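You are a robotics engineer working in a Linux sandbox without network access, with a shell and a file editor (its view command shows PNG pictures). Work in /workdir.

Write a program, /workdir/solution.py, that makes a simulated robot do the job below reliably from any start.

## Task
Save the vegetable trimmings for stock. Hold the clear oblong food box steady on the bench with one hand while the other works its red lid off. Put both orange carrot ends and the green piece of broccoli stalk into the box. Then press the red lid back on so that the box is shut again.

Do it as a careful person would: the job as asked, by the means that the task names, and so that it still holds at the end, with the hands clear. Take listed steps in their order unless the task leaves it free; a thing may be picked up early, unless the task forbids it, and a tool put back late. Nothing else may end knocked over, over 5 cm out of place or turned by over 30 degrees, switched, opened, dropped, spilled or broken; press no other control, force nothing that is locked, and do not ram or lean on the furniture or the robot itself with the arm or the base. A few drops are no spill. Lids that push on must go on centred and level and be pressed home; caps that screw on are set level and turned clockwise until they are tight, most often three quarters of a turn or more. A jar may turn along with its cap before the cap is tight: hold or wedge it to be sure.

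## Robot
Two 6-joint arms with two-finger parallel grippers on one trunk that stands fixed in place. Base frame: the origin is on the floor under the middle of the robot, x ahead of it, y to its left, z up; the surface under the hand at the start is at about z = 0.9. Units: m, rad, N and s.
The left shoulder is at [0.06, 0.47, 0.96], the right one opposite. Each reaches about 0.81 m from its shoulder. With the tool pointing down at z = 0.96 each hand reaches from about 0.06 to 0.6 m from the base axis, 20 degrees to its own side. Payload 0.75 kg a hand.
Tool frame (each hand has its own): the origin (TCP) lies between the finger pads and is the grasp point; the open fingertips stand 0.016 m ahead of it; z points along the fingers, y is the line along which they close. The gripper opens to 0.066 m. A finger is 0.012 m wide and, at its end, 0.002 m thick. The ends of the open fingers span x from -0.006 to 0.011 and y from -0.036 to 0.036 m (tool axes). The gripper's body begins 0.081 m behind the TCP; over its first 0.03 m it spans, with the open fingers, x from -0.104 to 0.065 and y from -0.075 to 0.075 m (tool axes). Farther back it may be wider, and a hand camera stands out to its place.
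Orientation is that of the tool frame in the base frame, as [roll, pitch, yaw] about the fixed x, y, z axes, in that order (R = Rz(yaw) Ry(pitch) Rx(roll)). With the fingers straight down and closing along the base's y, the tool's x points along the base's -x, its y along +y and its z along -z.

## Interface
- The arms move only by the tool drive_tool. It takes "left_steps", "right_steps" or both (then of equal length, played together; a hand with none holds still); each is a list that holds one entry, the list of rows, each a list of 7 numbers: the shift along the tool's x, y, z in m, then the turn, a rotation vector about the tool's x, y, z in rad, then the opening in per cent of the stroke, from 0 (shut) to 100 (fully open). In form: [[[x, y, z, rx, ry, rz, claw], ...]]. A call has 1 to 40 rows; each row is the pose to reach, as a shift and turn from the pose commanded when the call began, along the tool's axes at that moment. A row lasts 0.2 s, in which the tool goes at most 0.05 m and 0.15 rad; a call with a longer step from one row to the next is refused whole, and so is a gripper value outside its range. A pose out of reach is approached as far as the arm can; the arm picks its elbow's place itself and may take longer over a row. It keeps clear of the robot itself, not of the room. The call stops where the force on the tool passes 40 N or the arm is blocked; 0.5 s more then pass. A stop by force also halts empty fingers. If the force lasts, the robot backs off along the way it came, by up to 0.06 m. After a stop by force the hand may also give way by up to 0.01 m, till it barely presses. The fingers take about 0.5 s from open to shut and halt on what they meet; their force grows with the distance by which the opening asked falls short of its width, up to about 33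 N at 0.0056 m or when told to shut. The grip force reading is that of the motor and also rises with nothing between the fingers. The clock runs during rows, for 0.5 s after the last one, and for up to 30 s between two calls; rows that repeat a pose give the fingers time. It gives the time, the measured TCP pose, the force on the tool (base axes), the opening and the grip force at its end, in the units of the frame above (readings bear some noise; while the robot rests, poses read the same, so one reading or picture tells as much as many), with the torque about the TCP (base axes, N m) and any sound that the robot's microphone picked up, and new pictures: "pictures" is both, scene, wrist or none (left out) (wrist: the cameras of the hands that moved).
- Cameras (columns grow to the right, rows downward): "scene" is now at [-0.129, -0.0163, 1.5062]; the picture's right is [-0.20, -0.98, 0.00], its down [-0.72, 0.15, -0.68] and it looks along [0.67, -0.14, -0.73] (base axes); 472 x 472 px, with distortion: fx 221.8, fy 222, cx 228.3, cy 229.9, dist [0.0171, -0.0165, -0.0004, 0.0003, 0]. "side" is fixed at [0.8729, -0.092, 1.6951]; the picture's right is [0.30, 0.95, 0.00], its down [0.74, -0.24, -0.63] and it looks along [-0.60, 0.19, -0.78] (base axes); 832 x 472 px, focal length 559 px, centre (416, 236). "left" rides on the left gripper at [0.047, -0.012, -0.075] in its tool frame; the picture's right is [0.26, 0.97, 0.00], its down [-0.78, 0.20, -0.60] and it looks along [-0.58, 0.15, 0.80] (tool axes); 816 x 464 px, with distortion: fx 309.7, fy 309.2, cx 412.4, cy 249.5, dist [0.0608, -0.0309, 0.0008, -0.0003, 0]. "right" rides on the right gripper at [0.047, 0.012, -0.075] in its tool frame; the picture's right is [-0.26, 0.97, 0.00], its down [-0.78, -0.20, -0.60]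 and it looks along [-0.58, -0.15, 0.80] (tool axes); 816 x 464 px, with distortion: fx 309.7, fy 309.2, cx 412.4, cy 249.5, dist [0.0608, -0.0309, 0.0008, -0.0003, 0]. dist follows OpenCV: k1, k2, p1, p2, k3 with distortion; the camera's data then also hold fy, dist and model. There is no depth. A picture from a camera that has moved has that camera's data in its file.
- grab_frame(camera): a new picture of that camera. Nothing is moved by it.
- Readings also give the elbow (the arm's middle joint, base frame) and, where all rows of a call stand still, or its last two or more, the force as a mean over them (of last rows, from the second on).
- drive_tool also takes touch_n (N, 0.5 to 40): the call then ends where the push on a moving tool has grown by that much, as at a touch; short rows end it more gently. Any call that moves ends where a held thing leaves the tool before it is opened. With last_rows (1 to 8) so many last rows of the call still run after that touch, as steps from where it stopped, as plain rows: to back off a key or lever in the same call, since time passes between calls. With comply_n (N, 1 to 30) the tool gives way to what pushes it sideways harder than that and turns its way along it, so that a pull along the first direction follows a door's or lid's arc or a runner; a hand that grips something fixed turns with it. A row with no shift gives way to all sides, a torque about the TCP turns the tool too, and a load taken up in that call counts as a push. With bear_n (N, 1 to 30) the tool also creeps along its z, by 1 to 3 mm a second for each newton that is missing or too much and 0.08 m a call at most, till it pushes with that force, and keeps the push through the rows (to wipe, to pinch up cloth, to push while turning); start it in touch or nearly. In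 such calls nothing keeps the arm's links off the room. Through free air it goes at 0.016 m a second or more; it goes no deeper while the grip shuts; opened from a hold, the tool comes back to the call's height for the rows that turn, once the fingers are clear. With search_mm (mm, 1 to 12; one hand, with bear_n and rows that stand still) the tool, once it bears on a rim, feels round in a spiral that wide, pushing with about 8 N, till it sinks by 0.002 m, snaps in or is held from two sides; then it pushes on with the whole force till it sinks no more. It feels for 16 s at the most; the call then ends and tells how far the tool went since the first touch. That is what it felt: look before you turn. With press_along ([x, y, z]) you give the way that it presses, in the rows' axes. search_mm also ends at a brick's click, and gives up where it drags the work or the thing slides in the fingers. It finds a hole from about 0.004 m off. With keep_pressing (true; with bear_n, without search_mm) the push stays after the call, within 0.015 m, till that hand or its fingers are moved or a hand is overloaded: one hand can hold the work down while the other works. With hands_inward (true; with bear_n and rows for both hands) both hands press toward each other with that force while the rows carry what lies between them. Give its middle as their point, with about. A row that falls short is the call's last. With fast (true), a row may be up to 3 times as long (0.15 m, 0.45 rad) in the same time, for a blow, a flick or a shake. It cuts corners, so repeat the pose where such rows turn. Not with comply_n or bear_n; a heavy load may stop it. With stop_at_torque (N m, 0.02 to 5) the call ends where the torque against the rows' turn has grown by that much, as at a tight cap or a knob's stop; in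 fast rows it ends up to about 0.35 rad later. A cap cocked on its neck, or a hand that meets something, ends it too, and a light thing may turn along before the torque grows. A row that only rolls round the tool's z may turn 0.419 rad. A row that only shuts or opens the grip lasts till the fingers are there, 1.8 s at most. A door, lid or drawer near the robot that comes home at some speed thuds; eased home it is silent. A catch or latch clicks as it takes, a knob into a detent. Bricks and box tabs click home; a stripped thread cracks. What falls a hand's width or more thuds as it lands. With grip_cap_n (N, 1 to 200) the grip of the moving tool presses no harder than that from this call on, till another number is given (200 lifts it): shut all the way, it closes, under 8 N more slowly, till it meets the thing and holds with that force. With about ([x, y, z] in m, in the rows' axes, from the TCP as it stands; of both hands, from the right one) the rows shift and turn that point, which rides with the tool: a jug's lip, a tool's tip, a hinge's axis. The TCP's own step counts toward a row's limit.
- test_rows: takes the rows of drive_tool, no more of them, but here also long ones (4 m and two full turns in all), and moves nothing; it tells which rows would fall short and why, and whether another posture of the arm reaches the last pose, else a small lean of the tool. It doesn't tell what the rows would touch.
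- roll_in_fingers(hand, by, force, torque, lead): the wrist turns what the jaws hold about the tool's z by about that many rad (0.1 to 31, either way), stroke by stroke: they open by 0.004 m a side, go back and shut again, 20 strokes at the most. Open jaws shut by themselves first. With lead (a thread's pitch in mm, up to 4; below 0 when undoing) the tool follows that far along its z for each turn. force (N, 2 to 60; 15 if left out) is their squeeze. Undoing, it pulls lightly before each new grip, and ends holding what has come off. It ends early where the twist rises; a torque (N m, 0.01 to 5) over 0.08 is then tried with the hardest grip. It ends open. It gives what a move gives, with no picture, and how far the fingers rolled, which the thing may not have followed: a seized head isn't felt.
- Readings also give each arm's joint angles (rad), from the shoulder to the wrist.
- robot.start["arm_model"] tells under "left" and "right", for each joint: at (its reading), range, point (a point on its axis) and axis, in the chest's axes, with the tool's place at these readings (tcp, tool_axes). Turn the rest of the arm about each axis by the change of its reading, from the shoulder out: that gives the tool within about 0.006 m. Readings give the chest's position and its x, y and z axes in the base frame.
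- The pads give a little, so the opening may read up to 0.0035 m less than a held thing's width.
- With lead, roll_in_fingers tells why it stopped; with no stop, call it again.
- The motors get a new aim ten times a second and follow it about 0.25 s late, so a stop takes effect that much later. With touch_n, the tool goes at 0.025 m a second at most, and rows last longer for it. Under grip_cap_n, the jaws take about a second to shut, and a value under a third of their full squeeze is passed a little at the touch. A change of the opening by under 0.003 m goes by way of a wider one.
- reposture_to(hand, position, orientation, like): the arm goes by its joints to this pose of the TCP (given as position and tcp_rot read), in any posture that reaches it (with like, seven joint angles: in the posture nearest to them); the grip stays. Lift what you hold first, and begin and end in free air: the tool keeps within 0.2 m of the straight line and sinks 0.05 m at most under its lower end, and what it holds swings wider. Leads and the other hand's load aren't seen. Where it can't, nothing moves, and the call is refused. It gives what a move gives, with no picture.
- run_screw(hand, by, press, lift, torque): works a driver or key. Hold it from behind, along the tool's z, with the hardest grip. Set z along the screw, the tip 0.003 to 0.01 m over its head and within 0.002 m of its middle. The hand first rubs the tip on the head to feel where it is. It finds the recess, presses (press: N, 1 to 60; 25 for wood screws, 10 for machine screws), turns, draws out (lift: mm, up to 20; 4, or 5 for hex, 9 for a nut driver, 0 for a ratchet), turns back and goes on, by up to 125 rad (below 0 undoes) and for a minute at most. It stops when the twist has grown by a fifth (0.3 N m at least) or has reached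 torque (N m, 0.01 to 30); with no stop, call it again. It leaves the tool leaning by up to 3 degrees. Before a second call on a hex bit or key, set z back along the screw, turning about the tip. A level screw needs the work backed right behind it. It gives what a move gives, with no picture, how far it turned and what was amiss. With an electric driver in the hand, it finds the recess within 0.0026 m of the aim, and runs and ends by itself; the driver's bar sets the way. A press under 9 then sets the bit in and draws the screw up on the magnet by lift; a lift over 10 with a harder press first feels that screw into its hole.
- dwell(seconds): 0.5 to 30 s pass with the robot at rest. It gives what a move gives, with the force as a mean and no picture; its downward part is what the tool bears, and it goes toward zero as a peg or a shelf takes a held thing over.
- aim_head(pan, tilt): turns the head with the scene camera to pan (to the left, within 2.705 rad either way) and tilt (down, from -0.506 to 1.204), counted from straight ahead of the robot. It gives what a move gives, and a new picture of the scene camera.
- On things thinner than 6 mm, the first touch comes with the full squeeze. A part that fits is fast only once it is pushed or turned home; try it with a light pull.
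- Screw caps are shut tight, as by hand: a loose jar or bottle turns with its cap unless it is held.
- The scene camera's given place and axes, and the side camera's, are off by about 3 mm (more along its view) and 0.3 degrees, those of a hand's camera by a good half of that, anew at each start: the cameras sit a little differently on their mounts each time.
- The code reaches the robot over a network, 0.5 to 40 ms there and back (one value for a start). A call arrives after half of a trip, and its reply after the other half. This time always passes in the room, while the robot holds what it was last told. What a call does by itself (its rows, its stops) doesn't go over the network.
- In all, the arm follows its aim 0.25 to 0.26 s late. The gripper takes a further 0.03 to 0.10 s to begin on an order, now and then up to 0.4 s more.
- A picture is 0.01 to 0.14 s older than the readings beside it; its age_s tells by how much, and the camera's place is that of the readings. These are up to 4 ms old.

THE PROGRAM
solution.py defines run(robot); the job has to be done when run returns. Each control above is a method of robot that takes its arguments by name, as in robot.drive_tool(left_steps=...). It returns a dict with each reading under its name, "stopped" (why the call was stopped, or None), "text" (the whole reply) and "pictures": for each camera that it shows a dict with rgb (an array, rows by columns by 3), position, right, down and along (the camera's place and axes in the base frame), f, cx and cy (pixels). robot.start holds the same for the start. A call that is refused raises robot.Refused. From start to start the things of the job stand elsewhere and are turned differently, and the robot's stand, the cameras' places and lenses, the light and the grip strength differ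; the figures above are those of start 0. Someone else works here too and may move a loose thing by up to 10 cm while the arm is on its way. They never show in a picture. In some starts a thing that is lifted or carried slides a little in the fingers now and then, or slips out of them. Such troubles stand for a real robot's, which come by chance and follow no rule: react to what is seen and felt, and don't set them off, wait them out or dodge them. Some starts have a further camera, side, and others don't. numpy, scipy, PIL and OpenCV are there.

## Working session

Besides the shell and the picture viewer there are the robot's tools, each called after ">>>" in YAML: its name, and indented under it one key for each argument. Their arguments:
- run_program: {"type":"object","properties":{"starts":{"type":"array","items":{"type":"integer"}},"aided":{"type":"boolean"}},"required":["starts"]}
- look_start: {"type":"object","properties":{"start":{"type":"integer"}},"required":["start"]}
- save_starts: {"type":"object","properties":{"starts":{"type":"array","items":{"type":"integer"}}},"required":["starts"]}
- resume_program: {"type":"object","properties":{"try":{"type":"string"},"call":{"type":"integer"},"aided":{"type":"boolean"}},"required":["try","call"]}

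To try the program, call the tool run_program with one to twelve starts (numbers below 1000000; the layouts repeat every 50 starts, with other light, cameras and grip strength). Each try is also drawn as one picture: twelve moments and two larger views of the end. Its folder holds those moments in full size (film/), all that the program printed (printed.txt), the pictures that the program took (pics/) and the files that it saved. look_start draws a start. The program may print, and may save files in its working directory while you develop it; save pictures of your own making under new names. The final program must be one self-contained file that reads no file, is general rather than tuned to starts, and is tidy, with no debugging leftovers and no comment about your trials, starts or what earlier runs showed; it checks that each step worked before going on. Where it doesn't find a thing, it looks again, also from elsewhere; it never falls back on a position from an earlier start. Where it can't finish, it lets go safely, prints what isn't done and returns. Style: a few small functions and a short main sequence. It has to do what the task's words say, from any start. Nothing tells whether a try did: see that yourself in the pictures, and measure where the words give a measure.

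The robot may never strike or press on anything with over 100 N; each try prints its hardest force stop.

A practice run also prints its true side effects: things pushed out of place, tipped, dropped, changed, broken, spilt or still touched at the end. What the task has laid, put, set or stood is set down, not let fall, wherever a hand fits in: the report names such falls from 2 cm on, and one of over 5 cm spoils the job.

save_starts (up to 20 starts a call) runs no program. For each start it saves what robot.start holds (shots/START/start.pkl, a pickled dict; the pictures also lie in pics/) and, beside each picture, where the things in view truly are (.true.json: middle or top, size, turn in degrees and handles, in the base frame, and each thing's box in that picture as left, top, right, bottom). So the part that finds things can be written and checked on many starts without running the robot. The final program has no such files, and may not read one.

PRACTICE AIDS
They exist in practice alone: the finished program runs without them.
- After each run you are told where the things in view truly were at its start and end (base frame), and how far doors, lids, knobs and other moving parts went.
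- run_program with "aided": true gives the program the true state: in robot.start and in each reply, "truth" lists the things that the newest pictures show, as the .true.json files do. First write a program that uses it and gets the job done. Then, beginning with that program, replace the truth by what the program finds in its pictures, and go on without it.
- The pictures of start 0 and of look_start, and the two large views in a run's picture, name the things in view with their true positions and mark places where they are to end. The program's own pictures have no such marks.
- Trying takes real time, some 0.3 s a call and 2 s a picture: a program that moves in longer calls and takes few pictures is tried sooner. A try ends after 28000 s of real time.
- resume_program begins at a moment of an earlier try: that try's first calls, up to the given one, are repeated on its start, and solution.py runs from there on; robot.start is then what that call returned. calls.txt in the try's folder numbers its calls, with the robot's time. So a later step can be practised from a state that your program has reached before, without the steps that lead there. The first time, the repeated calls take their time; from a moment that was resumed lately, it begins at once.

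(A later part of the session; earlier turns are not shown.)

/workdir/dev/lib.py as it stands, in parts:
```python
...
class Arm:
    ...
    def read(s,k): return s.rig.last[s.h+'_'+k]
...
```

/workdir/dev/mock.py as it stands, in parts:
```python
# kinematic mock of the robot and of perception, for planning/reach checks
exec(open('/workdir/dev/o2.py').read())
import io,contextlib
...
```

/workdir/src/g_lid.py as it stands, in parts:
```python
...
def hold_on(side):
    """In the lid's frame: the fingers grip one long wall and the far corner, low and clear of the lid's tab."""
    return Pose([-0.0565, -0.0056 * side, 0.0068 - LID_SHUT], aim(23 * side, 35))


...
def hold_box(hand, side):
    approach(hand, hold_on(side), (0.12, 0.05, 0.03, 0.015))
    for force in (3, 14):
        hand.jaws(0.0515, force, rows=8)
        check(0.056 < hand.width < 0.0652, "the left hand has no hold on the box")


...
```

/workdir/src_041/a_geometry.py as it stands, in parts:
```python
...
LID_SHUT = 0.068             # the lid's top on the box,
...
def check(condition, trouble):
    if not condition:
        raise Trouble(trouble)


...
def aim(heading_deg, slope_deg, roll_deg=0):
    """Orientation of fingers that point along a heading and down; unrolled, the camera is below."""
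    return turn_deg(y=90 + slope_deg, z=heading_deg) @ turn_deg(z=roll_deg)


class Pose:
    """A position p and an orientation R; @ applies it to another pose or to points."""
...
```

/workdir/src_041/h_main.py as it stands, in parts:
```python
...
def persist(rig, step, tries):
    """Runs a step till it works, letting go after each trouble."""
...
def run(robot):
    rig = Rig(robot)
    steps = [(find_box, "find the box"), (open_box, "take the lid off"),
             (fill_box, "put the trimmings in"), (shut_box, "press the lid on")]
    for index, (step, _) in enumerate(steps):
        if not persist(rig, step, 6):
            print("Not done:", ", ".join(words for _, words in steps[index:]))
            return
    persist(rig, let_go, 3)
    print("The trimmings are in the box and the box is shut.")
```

>>> run_program:
  starts: [184,158,3,111,119,60,73,6]
  aided: true

```text
start 184: the program ran to its end; ended at 224 s after 133 calls; force stops 0; side effects: none; picture: runs/044_start184/film.png
truly, at the start (base frame, m): food box middle [0.36, -0.195, 0.93], turned -90.0 degrees; carrot end middle [0.467, -0.157, 0.908], turned -99.0 degrees; broccoli stalk middle [0.401, 0.064, 0.909], turned -51.0 degrees; carrot end middle [0.458, -0.03, 0.908], turned 45.0 degrees; lid middle [0.36, -0.195, 0.959], turned -90.0 degrees; worn scouring pad middle [0.6, 0.45, 0.905]; coffee mug middle [0.58, -0.485, 0.947], turned 110.0 degrees; sponge middle [0.585, 0.245, 0.916]
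truly, at the end (base frame, m): food box middle [0.378, -0.227, 0.93], turned -99.0 degrees; carrot end middle [0.467, -0.157, 0.908], turned -99.0 degrees; broccoli stalk middle [0.401, 0.064, 0.909], turned -51.0 degrees; carrot end middle [0.458, -0.03, 0.908], turned 45.0 degrees; lid middle [0.378, -0.227, 0.959], turned -99.0 degrees; dirty plate middle [0.675, 0.025, 0.912], turned -90.0 degrees; coffee mug middle [0.58, -0.485, 0.947], turned 110.0 degrees; dial middle [0.77, -0.195, 0.948], turned to 0.0 degrees (shut 0.0, open 355.0); kitchen timer middle [0.77, -0.195, 0.917], turned -90.0 degrees; sponge middle [0.585, 0.245, 0.916]; top drawer middle [0.443, 0.262, 0.741], slid to 0.0 (shut 0.0, open 0.42)
truly, parts that move: dial turns from 0 (shut) to 355 (open) degrees: 0 at the start, 0 to 0 on the way, 0 at the end; top drawer slides from 0 (shut) to 420 (open) mm: 0 at the start, 0 to 0 on the way, 0 at the end; left cupboard door turns from 0 (shut) to 95 (open) degrees: 0 at the start, 0 to 0 on the way, 0 at the end

start 158: the program ran to its end; ended at 212 s after 131 calls; force stops 0; side effects: none; picture: runs/044_start158/film.png
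truly, at the start (base frame, m): food box middle [0.36, -0.15, 0.93], turned -90.0 degrees; carrot end middle [0.486, -0.149, 0.908], turned 33.0 degrees; broccoli stalk middle [0.492, -0.034, 0.909], turned 172.0 degrees; carrot end middle [0.459, 0.053, 0.908], turned 52.0 degrees; lid middle [0.36, -0.15, 0.959], turned -90.0 degrees; coffee mug middle [0.58, -0.44, 0.947], turned 110.0 degrees; sponge middle [0.585, 0.29, 0.916]
truly, at the end (base frame, m): food box middle [0.345, -0.169, 0.93], turned -85.0 degrees; carrot end middle [0.486, -0.149, 0.908], turned 33.0 degrees; broccoli stalk middle [0.492, -0.034, 0.909], turned 172.0 degrees; carrot end middle [0.459, 0.053, 0.908], turned 52.0 degrees; lid middle [0.345, -0.169, 0.959], turned -85.0 degrees; dirty plate middle [0.675, 0.07, 0.912], turned -90.0 degrees; coffee mug middle [0.58, -0.44, 0.947], turned 110.0 degrees; sponge middle [0.585, 0.29, 0.916]; dial middle [0.77, -0.15, 0.948], turned to 0.0 degrees (shut 0.0, open 355.0); kitchen timer middle [0.77, -0.15, 0.917], turned -90.0 degrees; top drawer middle [0.443, 0.312, 0.741], slid to 0.0 (shut 0.0, open 0.42)
truly, parts that move: dial turns from 0 (shut) to 355 (open) degrees: 0 at the start, 0 to 0 on the way, 0 at the end; top drawer slides from 0 (shut) to 420 (open) mm: 0 at the start, 0 to 0 on the way, 0 at the end; left cupboard door turns from 0 (shut) to 95 (open) degrees: 0 at the start, 0 to 0 on the way, 0 at the end

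start 3: the program ran to its end; ended at 254 s after 152 calls; force stops 0; side effects: none; picture: runs/044_start3/film.png
truly, at the start (base frame, m): food box middle [0.31, -0.129, 0.93], turned -90.0 degrees; carrot end middle [0.347, 0.041, 0.908], turned -99.0 degrees; broccoli stalk middle [0.371, 0.127, 0.909], turned 137.0 degrees; carrot end middle [0.456, 0.108, 0.908], turned 74.0 degrees; lid middle [0.31, -0.129, 0.959], turned -90.0 degrees; sponge middle [0.535, 0.311, 0.916]; dirty plate middle [0.625, 0.091, 0.912], turned -90.0 degrees; top drawer middle [0.393, 0.262, 0.741], slid to 0.0 (shut 0.0, open 0.42)
truly, at the end (base frame, m): food box middle [0.297, -0.159, 0.93], turned -82.0 degrees; carrot end middle [0.285, 0.086, 0.908], turned -99.0 degrees; broccoli stalk middle [0.371, 0.127, 0.909], turned 137.0 degrees; carrot end middle [0.456, 0.108, 0.908], turned 74.0 degrees; lid middle [0.297, -0.159, 0.959], turned -82.0 degrees; coffee mug middle [0.53, -0.419, 0.947], turned 110.0 degrees; dirty plate middle [0.625, 0.091, 0.912], turned -90.0 degrees; top drawer middle [0.393, 0.262, 0.741], slid to 0.0 (shut 0.0, open 0.42); dial middle [0.72, -0.129, 0.948], turned to 0.0 degrees (shut 0.0, open 355.0); kitchen timer middle [0.72, -0.129, 0.917], turned -90.0 degrees; sponge middle [0.535, 0.311, 0.916]; saucepan lid middle [0.682, -0.439, 1.015], turned 115.0 degrees; saucepan middle [0.647, -0.364, 0.949], turned 115.0 degrees
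truly, parts that move: top drawer slides from 0 (shut) to 420 (open) mm: 0 at the start, 0 to 0 on the way, 0 at the end; dial turns from 0 (shut) to 355 (open) degrees: 0 at the start, 0 to 0 on the way, 0 at the end; middle drawer slides from 0 (shut) to 420 (open) mm: 0 at the start, 0 to 0 on the way, 0 at the end; left cupboard door turns from 0 (shut) to 95 (open) degrees: 0 at the start, 0 to 0 on the way, 0 at the end

start 111: the program ran to its end; ended at 222 s after 133 calls; force stops 0; side effects: none; picture: runs/044_start111/film.png
truly, at the start (base frame, m): food box middle [0.36, -0.215, 0.93], turned -90.0 degrees; carrot end middle [0.463, -0.25, 0.908], turned -173.0 degrees; broccoli stalk middle [0.458, -0.077, 0.909], turned -46.0 degrees; carrot end middle [0.428, 0.044, 0.908], turned 41.0 degrees; lid middle [0.36, -0.215, 0.959], turned -90.0 degrees; worn scouring pad middle [0.6, 0.45, 0.905]; coffee mug middle [0.58, -0.505, 0.947], turned 110.0 degrees; sponge middle [0.585, 0.225, 0.916]
truly, at the end (base frame, m): food box middle [0.378, -0.245, 0.93], turned -97.0 degrees; carrot end middle [0.463, -0.25, 0.908], turned -173.0 degrees; broccoli stalk middle [0.458, -0.077, 0.909], turned -46.0 degrees; carrot end middle [0.428, 0.044, 0.908], turned 41.0 degrees; lid middle [0.378, -0.245, 0.959], turned -97.0 degrees; dirty plate middle [0.675, 0.005, 0.912], turned -90.0 degrees; coffee mug middle [0.58, -0.505, 0.947], turned 110.0 degrees; dial middle [0.77, -0.215, 0.948], turned to 0.0 degrees (shut 0.0, open 355.0); kitchen timer middle [0.77, -0.215, 0.917], turned -90.0 degrees; sponge middle [0.585, 0.225, 0.916]
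truly, parts that move: dial turns from 0 (shut) to 355 (open) degrees: 0 at the start, 0 to 0 on the way, 0 at the end; top drawer slides from 0 (shut) to 420 (open) mm: 0 at the start, 0 to 0 on the way, 0 at the end; left cupboard door turns from 0 (shut) to 95 (open) degrees: 0 at the start, 0 to 0 on the way, 0 at the end

start 119: the program ran to its end; ended at 223 s after 133 calls; force stops 0; side effects: none; picture: runs/044_start119/film.png
truly, at the start (base frame, m): food box middle [0.31, -0.196, 0.93], turned -90.0 degrees; carrot end middle [0.477, -0.189, 0.908], turned 64.0 degrees; broccoli stalk middle [0.288, 0.075, 0.909], turned 68.0 degrees; carrot end middle [0.42, 0.027, 0.908], turned -162.0 degrees; lid middle [0.31, -0.196, 0.959], turned -90.0 degrees; worn scouring pad middle [0.55, 0.45, 0.905]; sponge middle [0.535, 0.244, 0.916]; coffee mug middle [0.53, -0.486, 0.947], turned 110.0 degrees
truly, at the end (base frame, m): food box middle [0.336, -0.226, 0.93], turned -101.0 degrees; carrot end middle [0.477, -0.189, 0.908], turned 64.0 degrees; broccoli stalk middle [0.288, 0.075, 0.909], turned 68.0 degrees; carrot end middle [0.42, 0.027, 0.908], turned -162.0 degrees; lid middle [0.336, -0.226, 0.959], turned -101.0 degrees; coffee mug middle [0.53, -0.486, 0.947], turned 110.0 degrees; dirty plate middle [0.625, 0.024, 0.912], turned -90.0 degrees; dial middle [0.72, -0.196, 0.948], turned to 0.0 degrees (shut 0.0, open 355.0); kitchen timer middle [0.72, -0.196, 0.917], turned -90.0 degrees; sponge middle [0.535, 0.244, 0.916]; saucepan lid middle [0.682, -0.506, 1.015], turned 115.0 degrees; plastic tumbler middle [0.715, -0.316, 0.946], turned -90.0 degrees; top drawer middle [0.393, 0.262, 0.741], slid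 to 0.0 (shut 0.0, open 0.42); saucepan middle [0.647, -0.431, 0.949], turned 115.0 degrees
truly, parts that move: dial turns from 0 (shut) to 355 (open) degrees: 0 at the start, 0 to 0 on the way, 0 at the end; top drawer slides from 0 (shut) to 420 (open) mm: 0 at the start, 0 to 0 on the way, 0 at the end; left cupboard door turns from 0 (shut) to 95 (open) degrees: 0 at the start, 0 to 0 on the way, 0 at the end

start 60: the program ran to its end; ended at 198 s after 126 calls; force stops 0; side effects: none; picture: runs/044_start60/film.png
truly, at the start (base frame, m): food box middle [0.324, -0.15, 0.93], turned -90.0 degrees; carrot end middle [0.457, -0.029, 0.908], turned 36.0 degrees; broccoli stalk middle [0.354, -0.021, 0.909], turned 176.0 degrees; carrot end middle [0.359, 0.069, 0.908], turned 176.0 degrees; lid middle [0.324, -0.15, 0.959], turned -90.0 degrees; sponge middle [0.549, 0.29, 0.916]; coffee mug middle [0.544, -0.44, 0.947], turned 110.0 degrees; dirty plate middle [0.639, 0.07, 0.912], turned -90.0 degrees
truly, at the end (base frame, m): food box middle [0.307, -0.179, 0.93], turned -83.0 degrees; carrot end middle [0.457, -0.029, 0.908], turned 36.0 degrees; broccoli stalk middle [0.354, -0.029, 0.909], turned -174.0 degrees; carrot end middle [0.359, 0.069, 0.908], turned 176.0 degrees; lid middle [0.307, -0.179, 0.959], turned -83.0 degrees; dirty plate middle [0.639, 0.07, 0.912], turned -90.0 degrees; coffee mug middle [0.544, -0.44, 0.947], turned 110.0 degrees; top drawer middle [0.393, 0.262, 0.741], slid to 0.0 (shut 0.0, open 0.42); dial middle [0.734, -0.15, 0.948], turned to 0.0 degrees (shut 0.0, open 355.0); kitchen timer middle [0.734, -0.15, 0.917], turned -90.0 degrees; sponge middle [0.549, 0.29, 0.916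]; saucepan lid middle [0.696, -0.46, 1.015], turned 115.0 degrees; plastic tumbler middle [0.729, -0.27, 0.946], turned -90.0 degrees
truly, parts that move: dial turns from 0 (shut) to 355 (open) degrees: 0 at the start, 0 to 0 on the way, 0 at the end; top drawer slides from 0 (shut) to 420 (open) mm: 0 at the start, 0 to 0 on the way, 0 at the end; left cupboard door turns from 0 (shut) to 95 (open) degrees: 0 at the start, 0 to 0 on the way, 0 at the end

start 73: the program ran to its end; ended at 250 s after 150 calls; force stops 0; side effects: none; picture: runs/044_start73/film.png
truly, at the start (base frame, m): food box middle [0.31, -0.257, 0.93], turned -90.0 degrees; carrot end middle [0.33, -0.109, 0.908], turned 4.0 degrees; broccoli stalk middle [0.309, -0.042, 0.909], turned -148.0 degrees; carrot end middle [0.408, -0.157, 0.908], turned -157.0 degrees; lid middle [0.31, -0.257, 0.959], turned -90.0 degrees; coffee mug middle [0.53, -0.547, 0.947], turned 110.0 degrees; worn scouring pad middle [0.55, 0.4, 0.905]
truly, at the end (base frame, m): food box middle [0.333, -0.283, 0.93], turned -98.0 degrees; carrot end middle [0.391, -0.063, 0.908], turned 4.0 degrees; broccoli stalk middle [0.309, -0.042, 0.909], turned -148.0 degrees; carrot end middle [0.408, -0.157, 0.908], turned -157.0 degrees; lid middle [0.333, -0.283, 0.959], turned -98.0 degrees; coffee mug middle [0.53, -0.547, 0.947], turned 110.0 degrees; dirty plate middle [0.625, -0.037, 0.912], turned -90.0 degrees; sponge middle [0.535, 0.183, 0.916]; dial middle [0.72, -0.257, 0.948], turned to 0.0 degrees (shut 0.0, open 355.0); kitchen timer middle [0.72, -0.257, 0.917], turned -90.0 degrees; saucepan lid middle [0.682, -0.567, 1.015], turned 115.0 degrees; top drawer middle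 [0.393, 0.212, 0.741], slid to 0.0 (shut 0.0, open 0.42); saucepan middle [0.647, -0.492, 0.949], turned 115.0 degrees
truly, parts that move: dial turns from 0 (shut) to 355 (open) degrees: 0 at the start, 0 to 0 on the way, 0 at the end; top drawer slides from 0 (shut) to 420 (open) mm: 0 at the start, 0 to 0 on the way, 0 at the end; left cupboard door turns from 0 (shut) to 95 (open) degrees: 0 at the start, 0 to 0 on the way, 0 at the end

start 6: the program ran to its end; ended at 284 s after 170 calls; force stops 0; side effects: none; picture: runs/044_start6/film.png
truly, at the start (base frame, m): food box middle [0.36, -0.187, 0.93], turned -90.0 degrees; carrot end middle [0.481, -0.169, 0.908], turned -54.0 degrees; broccoli stalk middle [0.397, -0.065, 0.909], turned 52.0 degrees; carrot end middle [0.483, 0.038, 0.908], turned -114.0 degrees; lid middle [0.36, -0.187, 0.959], turned -90.0 degrees; worn scouring pad middle [0.6, 0.45, 0.905]; sponge middle [0.585, 0.253, 0.916]
truly, at the end (base frame, m): food box middle [0.377, -0.217, 0.93], turned -101.0 degrees; carrot end middle [0.481, -0.169, 0.908], turned -54.0 degrees; broccoli stalk middle [0.354, 0.082, 0.909], turned 38.0 degrees; carrot end middle [0.483, 0.038, 0.908], turned -114.0 degrees; lid middle [0.377, -0.217, 0.959], turned -101.0 degrees; dirty plate middle [0.675, 0.033, 0.912], turned -90.0 degrees; coffee mug middle [0.58, -0.477, 0.947], turned 110.0 degrees; dial middle [0.77, -0.187, 0.948], turned to 0.0 degrees (shut 0.0, open 355.0); kitchen timer middle [0.77, -0.187, 0.917], turned -90.0 degrees; sponge middle [0.585, 0.253, 0.916]; top drawer middle [0.443, 0.262, 0.741], slid to 0.0 (shut 0.0, open 0.42); plastic tumbler middle [0.765, -0.307, 0.946], turned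 -90.0 degrees
truly, parts that move: dial turns from 0 (shut) to 355 (open) degrees: 0 at the start, 0 to 0 on the way, 0 at the end; top drawer slides from 0 (shut) to 420 (open) mm: 0 at the start, 0 to 0 on the way, 0 at the end; middle drawer slides from 0 (shut) to 420 (open) mm: 0 at the start, 0 to 0 on the way, 0 at the end; left cupboard door turns from 0 (shut) to 95 (open) degrees: 0 at the start, 0 to 0 on the way, 0 at the end
```

```bash
cd /workdir; for r in runs/044*; do grep RESULT $r/log.txt | sed "s/^ *RESULT/${r#runs/044_start}/" ; done | sort -k2,2 -k4,4 -s | cut -c1-200
```

```text
158 V0 side -1 |  -2.4  -2.2  -0.4 h 23.8 r 0.1 box [1.1 2.4] | w62.8  -2.7  -3.6  -1.0 h 23.8 r 0.2 | w62.0  -2.7  -3.6  -1.0 h 23.6 r 0.2 | w62.0
3 V0 side -1 |  -1.9  -2.6  -0.8 h 23.4 r 0.1 box [0.4 1.3] | w63.9  -2.0  -3.5  -0.8 h 23.8 r 0.2 | w63.4  -1.9  -3.5  -0.8 h 23.9 r 0.2 | w63.4
60 V0 side -1 |  -1.1  -2.8  -1.3 h 23.2 r 0.3 box [0.1 1.8] | w63.8  -1.1  -3.7  -1.4 h 23.7 r 0.3 | w63.3  -1.0  -3.8  -1.3 h 23.6 r 0.3 | w63.3
111 V0 side 1 |  -1.6  -3.5   0.1 h 23.6 r 0.1 box [1.4 2.2] | w64.4  -1.6  -3.4   0.2 h 23.3 r-0.0 | w64.0  -1.6  -3.5   0.2 h 23.3 r-0.1 | w63.6
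119 V0 side 1 |  -4.0  -1.6  -1.3 h 23.8 r 0.2 box [1.3 1.7] | w61.6  -4.1  -3.7  -1.5 h 24.7 r 0.3 | w61.0  -4.1  -3.8  -1.5 h 24.8 r 0.3 | w61.0
184 V0 side 1 |  -2.8  -2.3  -0.3 h 24.0 r 0.3 box [2.1 2.8] | w62.7  -3.1  -3.6  -0.4 h 24.6 r 0.3 | w62.2  -3.0  -3.6  -0.3 h 24.4 r 0.4 | w62.2
6 V0 side 1 |  -2.6  -2.4  -0.3 h 23.7 r 0.1 box [1.2 2.1] | w62.9  -2.8  -3.7  -0.3 h 24.2 r 0.1 | w62.6  -2.9  -3.7  -0.4 h 24.4 r-0.0 | w62.2
73 V0 side 1 |  -3.5  -2.4  -0.7 h 25.2 r 0.2 box [2.4 3.5] | w62.1  -4.1  -4.1  -1.9 h 26.1 r 0.3 | w61.5  -4.0  -4.1  -1.9 h 26.1 r 0.2 | w61.5
158 V1 side -1 |  -2.2  -2.9   0.5 h 24.7 r 0.1 box [2.3 3.4] | w63.2  -2.3  -4.2   0.2 h 24.5 r 0.3 | w62.0  -3.1  -3.7   0.1 h 23.6 r 0.5 | w62.0
3 V1 side -1 |  -0.2  -3.4  -0.7 h 24.0 r 0.1 box [1.6 3. ] | w65.3   0.4  -3.5  -0.6 h 23.9 r 0.2 | w65.0   0.6  -3.6  -0.5 h 23.8 r 0.2 | w65.0
60 V1 side -1 |   0.2  -3.8   0.9 h 23.7 r 0.2 box [0.9 3.4] | w65.5   0.4  -3.9   1.0 h 23.5 r 0.2 | w64.9   0.6  -3.9   1.1 h 23.4 r 0.3 | w64.9
111 V1 side 1 |  -1.0  -3.4  -1.0 h 24.2 r 0.1 box [2.8 3.4] | w64.4  -0.8  -3.8  -0.9 h 24.5 r 0.2 | w64.0  -0.7  -3.8  -0.9 h 24.4 r 0.2 | w64.0
119 V1 side 1 |  -1.1  -3.2   0.7 h 24.3 r 0.4 box [2.1 3.3] | w64.6  -0.7  -3.8  -0.4 h 24.6 r 0.4 | w64.0  -0.6  -3.7  -0.4 h 24.7 r 0.3 | w64.0
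184 V1 side 1 |  -1.3  -3.0  -1.6 h 24.2 r 0.1 box [2.2 2.7] | w64.4  -0.9  -3.6  -1.2 h 24.2 r 0.1 | w63.8  -1.0  -3.5  -1.3 h 24.1 r 0.2 | w63.8
6 V1 side 1 |  -1.5  -2.9  -0.6 h 24.4 r-0.1 box [2.4 3.6] | w63.9  -1.8  -3.8  -0.7 h 24.8 r-0.1 | w63.2  -2.0  -3.8  -0.9 h 24.9 r-0.0 | w63.2
73 V1 side 1 |  -0.5  -3.6  -0.7 h 24.6 r 0.1 box [2.5 3. ] | w65.1  -0.8  -3.8  -0.9 h 24.9 r 0.0 | w64.5  -0.6  -3.8  -0.8 h 24.9 r-0.1 | w64.5
158 V2 side -1 |   0.7  -3.5   0.8 h 23.2 r-0.2 box [2.8 0.9] | w65.5   0.6  -3.4   0.7 h 23.0 r-0.1 | w65.1   0.6  -3.4   0.7 h 22.9 r 0.0 | w65.1
3 V2 side -1 |  -0.3  -3.6   0.3 h 23.5 r-0.0 box [1.2 2.6] | w65.5  -0.0  -3.7   0.0 h 23.5 r-0.1 | w65.0   0.0  -3.6  -0.0 h 23.5 r-0.1 | w65.0
60 V2 side -1 |   0.2  -3.8   1.4 h 23.2 r 0.1 box [1.3 2.4] | w65.5   0.1  -3.6   0.7 h 23.2 r 0.2 | w64.9   0.2  -3.5   0.7 h 23.3 r 0.3 | w64.9
111 V2 side 1 |  -0.8  -3.3  -0.2 h 23.7 r 0.1 box [1.8 2.5] | w64.4  -0.9  -3.6  -0.6 h 24.1 r 0.1 | w64.0  -0.8  -3.7  -0.6 h 24.0 r 0.1 | w64.0
119 V2 side 1 |   0.9  -3.4  -2.0 h 22.9 r-0.1 box [2.9 1. ] | w65.6   1.0  -3.4  -2.1 h 22.9 r 0.0 | w65.0   1.1  -3.3  -2.1 h 23.0 r 0.1 | w65.0
184 V2 side 1 |  -0.2  -3.5   0.7 h 23.7 r 0.2 box [1.4 1.9] | w65.5  -0.2  -3.5   0.6 h 23.8 r 0.3 | w64.7  -0.5  -3.4   0.5 h 23.6 r 0.4 | w64.7
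6 V2 side 1 |   0.2  -3.5   0.1 h 23.7 r-0.3 box [1.6 2.4] | w65.6   0.4  -3.6   0.1 h 23.8 r-0.3 | w64.9   0.4  -3.6   0.1 h 23.8 r-0.2 | w64.9
73 V2 side 1 |  -0.3  -3.6  -0.3 h 24.1 r-0.1 box [2.3 2.2] | w65.4  -0.4  -3.7  -1.5 h 24.2 r-0.1 | w64.8  -0.4  -3.7  -1.5 h 24.3 r-0.1 | w64.8
158 V3 side -1 |  -0.3  -3.0  -1.2 h 23.0 r-0.0 box [-0.6 -0.2] | w64.4  -0.4  -3.5  -1.2 h 23.0 r 0.1 | w64.0  -0.5  -3.4  -1.3 h 23.0 r 0.2 | w64.0
3 V3 side -1 |  -1.5  -3.0  -0.0 h 23.1 r 0.1 box [-0.2  1. ] | w64.3  -1.4  -3.7  -0.0 h 23.4 r-0.1 | w63.7  -1.5  -3.6  -0.1 h 23.5 r-0.0 | w63.7
60 V3 side -1 |  -0.4  -3.1   0.3 h 23.2 r 0.1 box [0.2 1. ] | w64.3  -0.3  -3.5   0.2 h 23.1 r 0.2 | w64.0  -0.1  -3.6   0.3 h 23.0 r 0.2 | w64.0
111 V3 side 1 |  -0.3  -3.5  -1.5 h 23.5 r 0.0 box [1.4 1.7] | w65.6  -0.1  -3.5  -1.7 h 23.5 r 0.1 | w64.8   0.1  -3.5  -1.6 h 23.5 r 0.1 | w64.8
119 V3 side 1 |  -3.9  -1.9  -1.3 h 24.0 r 0.4 box [1.2 2.6] | w61.8  -3.7  -4.0  -1.6 h 25.5 r 0.3 | w61.2  -3.8  -4.0  -1.7 h 25.7 r 0.2 | w61.2
184 V3 side 1 |  -1.5  -2.8   0.2 h 23.7 r 0.3 box [1.4 2.3] | w63.8  -2.2  -3.5  -0.1 h 24.0 r 0.2 | w63.0  -2.2  -3.6  -0.2 h 24.1 r 0.2 | w62.7
6 V3 side 1 |  -1.0  -3.0  -0.0 h 23.6 r 0.1 box [1.7 2.3] | w64.3  -1.4  -3.6  -0.3 h 24.3 r 0.0 | w63.9  -1.2  -3.6  -0.2 h 24.2 r 0.0 | w63.6
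73 V3 side 1 |  -1.2  -3.5   0.5 h 23.0 r-0.0 box [1.1 0.4] | w64.5  -1.2  -3.3  -0.0 h 22.8 r 0.1 | w64.2  -1.1  -3.2   0.0 h 22.9 r 0.1 | w63.9
3 V4 side -1 |  -0.6  -4.1  -0.6 h 25.4 r 0.1 box [1.  3.4] | w65.0  -0.5  -4.4  -0.7 h 25.4 r 0.1 | w64.4  -0.4  -4.3  -0.7 h 25.4 r 0.2 | w64.3
111 V4 side 1 |  -1.2  -3.9  -1.5 h 26.4 r 0.0 box [2.2 3.3] | w64.4  -1.4  -4.5  -1.4 h 26.6 r 0.0 | w64.0  -1.4  -4.5  -1.4 h 26.6 r-0.0 | w64.0
119 V4 side 1 |  -2.5  -3.7  -0.1 h 26.9 r-0.1 box [2.6 3.9] | w63.6  -2.5  -4.6  -0.4 h 27.6 r-0.2 | w62.2  -3.4  -4.1  -0.4 h 25.8 r-0.0 | w62.2
184 V4 side 1 |  -0.7  -4.1  -0.7 h 26.2 r 0.0 box [2.8 2.3] | w65.2  -0.7  -4.2  -0.6 h 26.1 r-0.0 | w64.7  -0.6  -4.1  -0.6 h 26.1 r 0.0 | w64.7
6 V4 side 1 |  -1.2  -3.7  -0.9 h 26.4 r-0.1 box [2.3 2.5] | w64.3  -1.2  -4.3  -1.3 h 26.1 r 0.1 | w63.6  -1.3  -4.2  -1.3 h 26.1 r 0.1 | w63.6
73 V4 side 1 |  -1.4  -3.4  -1.4 h 26.8 r 0.4 box [2.  2.6] | w63.9  -1.4  -4.4  -1.3 h 27.4 r 0.4 | w62.4  -2.5  -4.0  -1.5 h 26.1 r 0.2 | w62.1
158 V4 trouble the lid is not where it should be
60 V4 trouble the lid is not where it should be
158 V5 side -1 |  -1.0  -2.3  -0.4 h 22.2 r 0.3 box [1.8 2. ] | w64.4  -1.0  -3.0  -0.3 h 22.5 r 0.3 | w63.6  -0.8  -3.1  -0.3 h 22.3 r 0.4 | w63.6
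3 V5 side -1 |   0.1  -2.8   0.2 h 21.4 r 0.1 box [0.8 2.4] | w65.3   0.3  -2.8  -0.1 h 21.5 r 0.3 | w64.8   0.4  -2.8  -0.1 h 21.5 r 0.3 | w64.8
60 V5 side -1 |   0.4  -3.0   0.0 h 21.4 r 0.2 box [1.6 2.4] | w65.5   0.8  -3.0  -0.2 h 21.5 r 0.3 | w65.0   0.7  -2.9  -0.3 h 21.6 r 0.4 | w65.0
111 V5 side 1 |  -0.9  -2.8  -0.5 h 22.1 r-0.0 box [2.  2.8] | w64.4  -0.8  -3.2  -0.5 h 22.4 r 0.1 | w64.0  -0.8  -3.2  -0.5 h 22.4 r 0.1 | w64.0
119 V5 side 1 |  -0.1  -3.0  -0.6 h 22.2 r-0.1 box [2.  2.5] | w65.0  -0.0  -3.1  -1.5 h 22.2 r 0.1 | w64.2  -0.0  -3.1  -1.5 h 22.6 r-0.1 | w64.2
184 V5 side 1 |  -0.5  -2.4  -1.3 h 21.5 r 0.1 box [1.8 2. ] | w64.7  -0.4  -3.0  -1.3 h 21.8 r 0.1 | w63.8  -0.7  -3.1  -1.4 h 22.3 r-0.0 | w63.8
6 V5 side 1 |   0.5  -3.0  -0.4 h 22.0 r 0.2 box [1.8 2.1] | w65.6   0.4  -3.0  -0.5 h 22.0 r 0.2 | w64.9   0.7  -2.9  -0.4 h 22.0 r 0.3 | w64.9
73 V5 side 1 |   0.5  -3.0  -1.0 h 22.1 r 0.4 box [1.7 2.3] | w65.4   0.3  -2.9  -1.3 h 22.2 r 0.5 | w65.1   0.7  -2.9  -1.0 h 22.2 r 0.5 | w65.1
158 V6 side -1 |   0.5  -3.8   1.9 h 23.0 r-0.3 box [2.7 2.5] | w65.5   0.3  -3.7   1.8 h 22.9 r-0.2 | w65.1   0.4  -3.6   1.8 h 23.0 r-0.1 | w64.7
3 V6 side -1 |   0.2  -3.6  -0.2 h 23.8 r 0.1 box [3.5 2.5] | w65.3   0.2  -3.5  -0.4 h 23.8 r 0.3 | w65.0   0.3  -3.5  -0.4 h 23.7 r 0.4 | w65.0
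111 V6 side 1 |   0.2  -3.6  -0.0 h 23.6 r 0.2 box [4.  2.5] | w65.2   0.2  -3.6  -1.4 h 23.6 r 0.2 | w64.8   0.3  -3.5  -1.4 h 23.5 r 0.3 | w64.8
119 V6 side 1 |   0.0  -3.9  -0.6 h 24.9 r 0.1 box [4.  4.7] | w65.6   0.2  -3.9  -1.6 h 25.2 r 0.2 | w65.0   0.5  -3.9  -1.5 h 25.1 r 0.1 | w65.0
184 V6 side 1 |   0.3  -3.6  -0.9 h 23.9 r 0.0 box [3.8 3. ] | w65.0   0.1  -3.4  -1.0 h 23.3 r 0.0 | w64.4  -0.1  -3.5  -1.1 h 23.6 r-0.0 | w64.1
6 V6 side 1 |  -0.4  -3.7   0.3 h 24.7 r 0.2 box [5.1 3.2] | w65.6  -0.3  -3.8   0.2 h 24.7 r 0.3 | w64.9  -0.3  -3.8   0.2 h 24.7 r 0.3 | w64.9
73 V6 side 1 |   0.2  -3.5   1.1 h 23.8 r 0.1 box [2.7 2.5] | w65.7   0.2  -3.4   1.1 h 23.9 r 0.2 | w65.1   0.3  -3.5   1.1 h 23.9 r 0.1 | w65.1
60 V6 trouble the lid is not where it should be
```

```bash
cd /workdir; for r in 044_start158 044_start60; do grep -n -B8 "trouble" runs/$r/log.txt | cut -c1-170; echo; done
```

```text
121-[81] go left [ 353. -114.  909.] off [ 0.4 -0.3 -0.6] [-0.   0.3  0.3] q [ 0.94  1.04  1.11 -1.54] w 0.0659
122-   [82] TRUE foo [ 349 -167  930] y-87 t0 | car [ 486 -149  908] y33 t0 | bro [492 -34 909] y172 t0 | car [459  53 908] y52 t0 | lid [ 349 -167  959] y-87 t0
123-[82] look left
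124-= fit_lid [ 347.4 -170.2  969.7] y-86.7 t0.4 
125-[83] jaws left 0.0515, 3 {'rows': 8} -> 0.0647 4.3
126-   [84] TRUE foo [ 348 -168  930] y-87 t0 | car [ 486 -149  908] y33 t0 | bro [492 -34 909] y172 t0 | car [459  53 908] y52 t0 | lid [ 348 -168  959] y-87 t0
127-[84] look left
128-= fit_lid  
129:RESULT V4 trouble the lid is not where it should be

167-[109] go left [ 316. -101.  916.] off [-1.8  1.4  0.5] [ 0.   0.  -0.2] q [ 1.24  1.13  0.93 -1.6 ] w 0.066
168-   [110] TRUE foo [ 314 -169  930] y-85 t0 | car [457 -29 908] y36 t0 | bro [354 -25 909] y179 t0 | car [359  69 908] y176 t0 | lid [ 314 -169  959] y-85 t0
169-[110] look left
170-= fit_lid [ 309.4 -165.9  968.6] y-85.8 t0.9 
171-[111] go left [ 311. -113.  908.] off [ 0.9 -0.7 -0.9] [-0.   0.1 -0. ] q [ 1.2   1.13  0.9  -1.58] w 0.066
172-   [112] TRUE foo [ 311 -173  930] y-84 t0 | car [457 -29 908] y36 t0 | bro [354 -29 909] y-174 t0 | car [359  69 908] y176 t0 | lid [ 311 -173  959] y-84 t0
173-[112] look left
174-= fit_lid  
175:RESULT V6 trouble the lid is not where it should be
--
188-[121] go left [ 306. -116.  907.] off [ 1.3 -0.1  3.4] [-0.1 -0.1  0. ] q [ 1.18  1.09  0.91 -1.54] w 0.066
189-   [122] TRUE foo [ 307 -178  930] y-83 t0 | car [457 -29 908] y36 t0 | bro [354 -29 909] y-174 t0 | car [359  69 908] y176 t0 | lid [ 307 -178  959] y-83 t0
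190-[122] look left
191-= fit_lid [ 303.7 -174.1  966.7] y-83.4 t1.9 
192-[123] jaws left 0.0515, 3 {'rows': 8} -> 0.0637 2.3
193-   [124] TRUE foo [ 307 -179  930] y-83 t0 | car [457 -29 908] y36 t0 | bro [354 -29 909] y-174 t0 | car [359  69 908] y176 t0 | lid [ 307 -179  959] y-83 t0
194-[124] look left
195-= fit_lid  
196:RESULT V4 trouble the lid is not where it should be
```

```bash
cd /workdir; grep -l "heard" runs/044*/log.txt; cat dev/sub.py; python3 - <<'EOF'
import sys; sys.path.insert(0,'/workdir/dev')
p='/workdir/src/g_lid.py'; s=open(p).read()
def sub(a,b):
    global s
    assert s.count(a)==1,a
    s=s.replace(a,b)
sub("Pose([-0.0565, -0.0056 * side, 0.0068 - LID_SHUT], aim(23 * side, 35))","Pose([-0.0528, -0.0066 * side, 0.0068 - LID_SHUT], aim(22 * side, 35))")
sub("(0.12, 0.05, 0.03, 0.015))","(0.12, 0.053, 0.033, 0.018))")
sub('check(0.056 < hand.width < 0.0652, "the left hand has no hold on the box")','check(hand.width > 0.06, "the left hand has no hold on the box")')
open(p,'w').write(s)
p='/workdir/src/h_main.py'; s=open(p).read()
sub("persist(rig, step, 6)","persist(rig, step, 8)")
open(p,'w').write(s)
EOF
./build.sh dev/trace.py; cat dev/mock.py | head -80
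```

```text
def sub(p,*pairs):
    s=open(p).read()
    for a,b in pairs:
        assert a in s,(p,a)
        s=s.replace(a,b)
    open(p,'w').write(s)
def between(p,a,b,new):
    s=open(p).read(); i=s.index(a); j=s.index(b,i) if b else len(s)
    open(p,'w').write(s[:i]+new+s[j:])
# kinematic mock of the robot and of perception, for planning/reach checks
exec(open('/workdir/dev/o2.py').read())
import io,contextlib
class W: pass
class Ref(Exception): pass
class MockRobot:
    Refused=Ref
    def __init__(s,st): s.start={k:v for k,v in st.items()}
def setup(s,box=None,veg=None):
    st=pickle.load(open(f'/workdir/shots/{s}/start.pkl','rb')); T=TRUE(s); c=[t for t in T if t['name']=='lid'][0]['centre']
    W.origin=on_bench(c[0],c[1],-90); W.box=W.origin if box is None else box(W.origin); W.lid=W.box.moved(LID_SHUT*UP)
    W.veg=[[k,on_bench(*t['centre'][:2],t['yaw'])] for k in(CARROT,STALK) for t in T if t['name']==k.name]
    if veg: veg(W.veg)
    W.held={}; W.width={'left':STROKE,'right':STROKE}; W.notes=[]; W.moves=0; W.shut=True; W.rows=0; W.minq5=9; W.low=9; W.picks=[]
    return MockRobot(st)
def fixed_room(points):
    l=W.origin.inverse()@points; p=l[...,:2]
    d=[p[...,1]+0.11,np.linalg.norm(p-[-0.22,0.315],axis=-1)-0.135,np.linalg.norm(p-[0.29,0.22],axis=-1)-0.06,0.33-p[...,1],np.linalg.norm(p-[-0.44,0.225],axis=-1)-0.06]
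    for k,P in [(BOX,W.box),(LID,W.lid)]+W.veg: d.append(outside_by(P.inverse()@points,k.half_sides,k.radius)-0.004)
    if W.shut: d.append(outside_by(W.box.inverse()@points-[0,0.055,0],LID.half_sides,LID.radius)-0.01)
    return np.min(d,0)
bench_room=lambda v,m: fixed_room
Rig.view=lambda s,c: c
Hand.look=lambda s: s.name
Hand.learn_errors=lambda s,a,b: 0
Hand.width=property(lambda s: W.width[s.name])
def calibrate(rig):
    lid=spot_lid(rig)
    for hand in (rig.right,rig.left):
        for l in LID_LOOKOUTS[hand.name]: hand.travel(lid@l)
        hand.rest()
fit_lid=lambda *a,**k: W.lid
fit_box=lambda *a,**k: W.box
def find_things(v,kind,*a,**k): return [Thing(LID,W.lid)] if kind is LID else [Thing(kk,P) for kk,P in W.veg if kk is kind]
def drive(s,poses,**o):
    if 'grip_cap_n' in o or s.opening>W.width[s.name]+1e-6 or s.name not in W.held and s.opening>0.0516 or s.name not in W.held and s.opening!=0.0515:
        P=s.pose; w=s.opening
        if s.name in W.held and w>W.width[s.name]:
            i=W.held.pop(s.name)[0]
            if isinstance(i,int): p=W.veg[i][1]; W.veg[i][1]=on_bench(*p.p[:2],p.yaw_deg)
            if i=='lid' and W.lid.p[2]>0.95: W.lid=W.box.moved(LID_SHUT*UP); W.shut=s.rig.shut=True
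        elif s.name in W.held: w=W.width[s.name]
        elif 'grip_cap_n' in o and w==0.0515: w=0.063; W.held[s.name]=('box',None)
        elif 'grip_cap_n' in o and w==0:
            for i,(k,Q) in enumerate(W.veg):
                if np.linalg.norm(Q.p-P.p)<0.012: W.held[s.name]=(i,P.inverse()@Q); w=2*k.half_sides[1]; W.picks.append(s.name[0]+k.name[0]+'%d'%np.degrees(np.arccos(min(1,-P.R[2,2]))).round())
            if s.name not in W.held: W.held[s.name]=('lid',P.inverse()@W.lid if W.lid.p[2]>0.95 else pinch_on(FRONT).inverse()); w=0.011
        W.width[s.name]=w
    for b,a in zip([s.command]+poses,poses):
        way=b.way_to(a); n=1+int(max(np.linalg.norm(way[:3])/0.042,np.linalg.norm(way[3:])/0.13))
        for i in range(n):
            q=s.chain.solve(b.moved(*np.split(way*(i+1)/n,2)),s.q); W.rows+=1
            if q is None: W.notes.append('noIK '+s.name); continue
            if np.abs(q-s.q).max()>0.45: W.notes.append('jump %s %s'%(s.name,(q-s.q).round(2)))
            if q[4]<0.07: W.notes.append('singular %s %s'%(s.name,q.round(2)))
            s.q=q; P=s.pose; pts=P@hand_points(W.width[s.name]); h=W.held.get(s.name,(None,))[0]
            if pts[:,2].min()<BENCH: W.notes.append('bench %s %.3f'%(s.name,pts[:,2].min()))
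            if gap([Thing(*v) for j,v in enumerate(W.veg) if np.linalg.norm(v[1].p-P.p)>0.025 and j!=h and v[1].distance(W.box)>0.06],pts)<0: W.notes.append('veg '+s.name)
            lb=W.origin.inverse()@pts
            if ((np.linalg.norm(lb[:,:2]-[0.29,0.22],axis=1)<0.06)&(lb[:,2]<0.1)).any(): W.notes.append('mug')
            if ((np.linalg.norm(lb[:,:2]-[-0.22,0.315],axis=1)<0.135)&(lb[:,2]<0.026)).any(): W.notes.append('plate')
    s.command=poses[-1]; W.moves+=1
    if s.name in W.held:
        i,rel=W.held[s.name]
        if isinstance(i,int): W.veg[i][1]=s.pose@rel
        if i=='lid':
            W.lid=s.pose@rel
            if W.lid.distance(W.box)<0.03 and W.lid.p[2]<0.968: W.lid=W.lid.at_height(0.968)
            if W.lid.p[2]>0.972: W.shut=s.rig.shut=False
Hand.drive=drive
dead_band=lambda r: np.zeros(6)
def trial(s,**k):
    r=setup(s,**k); out=io.StringIO(); t=time.time()
    with contextlib.redirect_stdout(out): run(r)
    L=out.getvalue().strip().split('\n'); notes=list(dict.fromkeys(n[:14] for n in W.notes))
    return '%s %s picks=%s rows=%d %s %s %.0fs'%(s,'OK' if 'is shut' in L[-1] else 'FAIL',' '.join(W.picks)+' in '+' '.join('%s%d'%(k.name[0],(W.box.inverse()@P.p)[0]*1000) for k,P in W.veg),W.rows,notes or '',list(dict.fromkeys(L[:-1])) or '',time.time()-t)
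if sys.argv[0].endswith('mock.py'):
    from multiprocessing import Pool
    with Pool(os.cpu_count()) as p:
        for l in p.imap(trial,[int(a) for a in sys.argv[1:]] or range(35)): print(l,flush=True)
```

```bash
cd /workdir; time OMP_NUM_THREADS=1 python3 dev/mock.py | cut -c1-200
```

```text
0 OK picks=rc0 rc24 rb24 in c-36 c36 b0 rows=870   2s
1 OK picks=rc0 rc30 rb0 in c-36 c36 b0 rows=842   2s
2 OK picks=rb0 rc0 rc0 rb0 in c-36 c36 b0 rows=965   3s
3 OK picks=rc18 rc18 lc6 rc30 lb0 rb24 in c-36 c36 b0 rows=1190   7s
4 OK picks=rc24 rc36 lb12 rb30 in c-36 c36 b0 rows=991   6s
5 OK picks=rc12 rc0 rc12 rb36 in c-36 c36 b0 rows=1010   4s
6 OK picks=rb18 rc0 rc36 rb18 in c-36 c36 b0 rows=917   4s
7 OK picks=rc30 rc24 rc36 lb12 rb30 in c-36 c36 b0 rows=1104   5s
8 OK picks=rc6 rc36 rb24 in c-36 c36 b0 rows=870   3s
9 OK picks=rc24 rc6 rc6 rc18 rb30 in c36 c-36 b0 rows=1098   5s
10 OK picks=rc18 rc24 rb6 in c-36 c36 b0 rows=906   3s
11 OK picks=rc0 rc30 rb12 in c-36 c36 b0 rows=823   2s
12 OK picks=rb18 rc18 rb18 lc12 rc30 in c-36 c0 b36 rows=1128   19s
13 OK picks=rb0 rc0 rc12 rb0 in c-36 c36 b0 rows=920   3s
14 OK picks=rc18 lc0 rc30 lb0 rb30 in c-36 c36 b0 rows=1129   9s
15 OK picks=rc12 lc24 rc24 lb0 rb24 in c-36 c36 b0 rows=1044   5s
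16 OK picks=rc36 rc24 rb36 in c36 c-36 b0 rows=1008   3s
17 OK picks=rb6 rc0 rc30 rb6 in c-36 c36 b0 rows=935   3s
18 OK picks=rb18 rc0 rc0 rb18 in c-36 c36 b0 rows=1010   3s
19 OK picks=rc0 rc24 rb18 in c-36 c36 b0 rows=858   2s
20 OK picks=rc18 rc0 rc18 lb0 rb30 in c-36 c36 b0 rows=1078   9s
21 OK picks=rc0 rc36 lb0 rb30 in c-36 c36 b0 rows=999   4s
22 OK picks=rc12 rc6 rc12 rb12 in c-36 c36 b0 rows=963   4s
23 OK picks=rc0 rc0 rc0 rb0 in c36 c-36 b0 rows=910   4s
24 OK picks=rc0 rc24 rb0 in c-36 c36 b0 rows=861   2s
25 OK picks=rc30 rc0 rc24 rb30 in c-36 c36 b0 rows=971   4s
26 OK picks=rc12 rc24 rb6 in c-36 c36 b0 rows=864   2s
27 OK picks=rc0 rc0 rb0 in c-36 c36 b0 rows=871   2s
28 OK picks=rc12 rc12 rc12 rb0 in c-36 c36 b0 rows=987   4s
29 OK picks=rc0 lc12 rc24 lb0 rb30 in c-36 c36 b0 rows=1071   6s
30 OK picks=rc6 rc24 rb18 in c-36 c36 b0 rows=888   2s
31 OK picks=rc24 rb36 lc30 rc24 in c-36 c0 b36 rows=985   4s
32 OK picks=rc0 rc6 rb12 in c36 c-36 b0 rows=866   2s
33 OK picks=rc18 rc12 rc12 lb12 rb30 in c36 c-36 b0 rows=1134   10s
34 OK picks=rc0 rc18 rb30 in c-36 c36 b0 rows=817   2s
real	1m21.819s
user	2m34.140s
sys	0m0.300s
```

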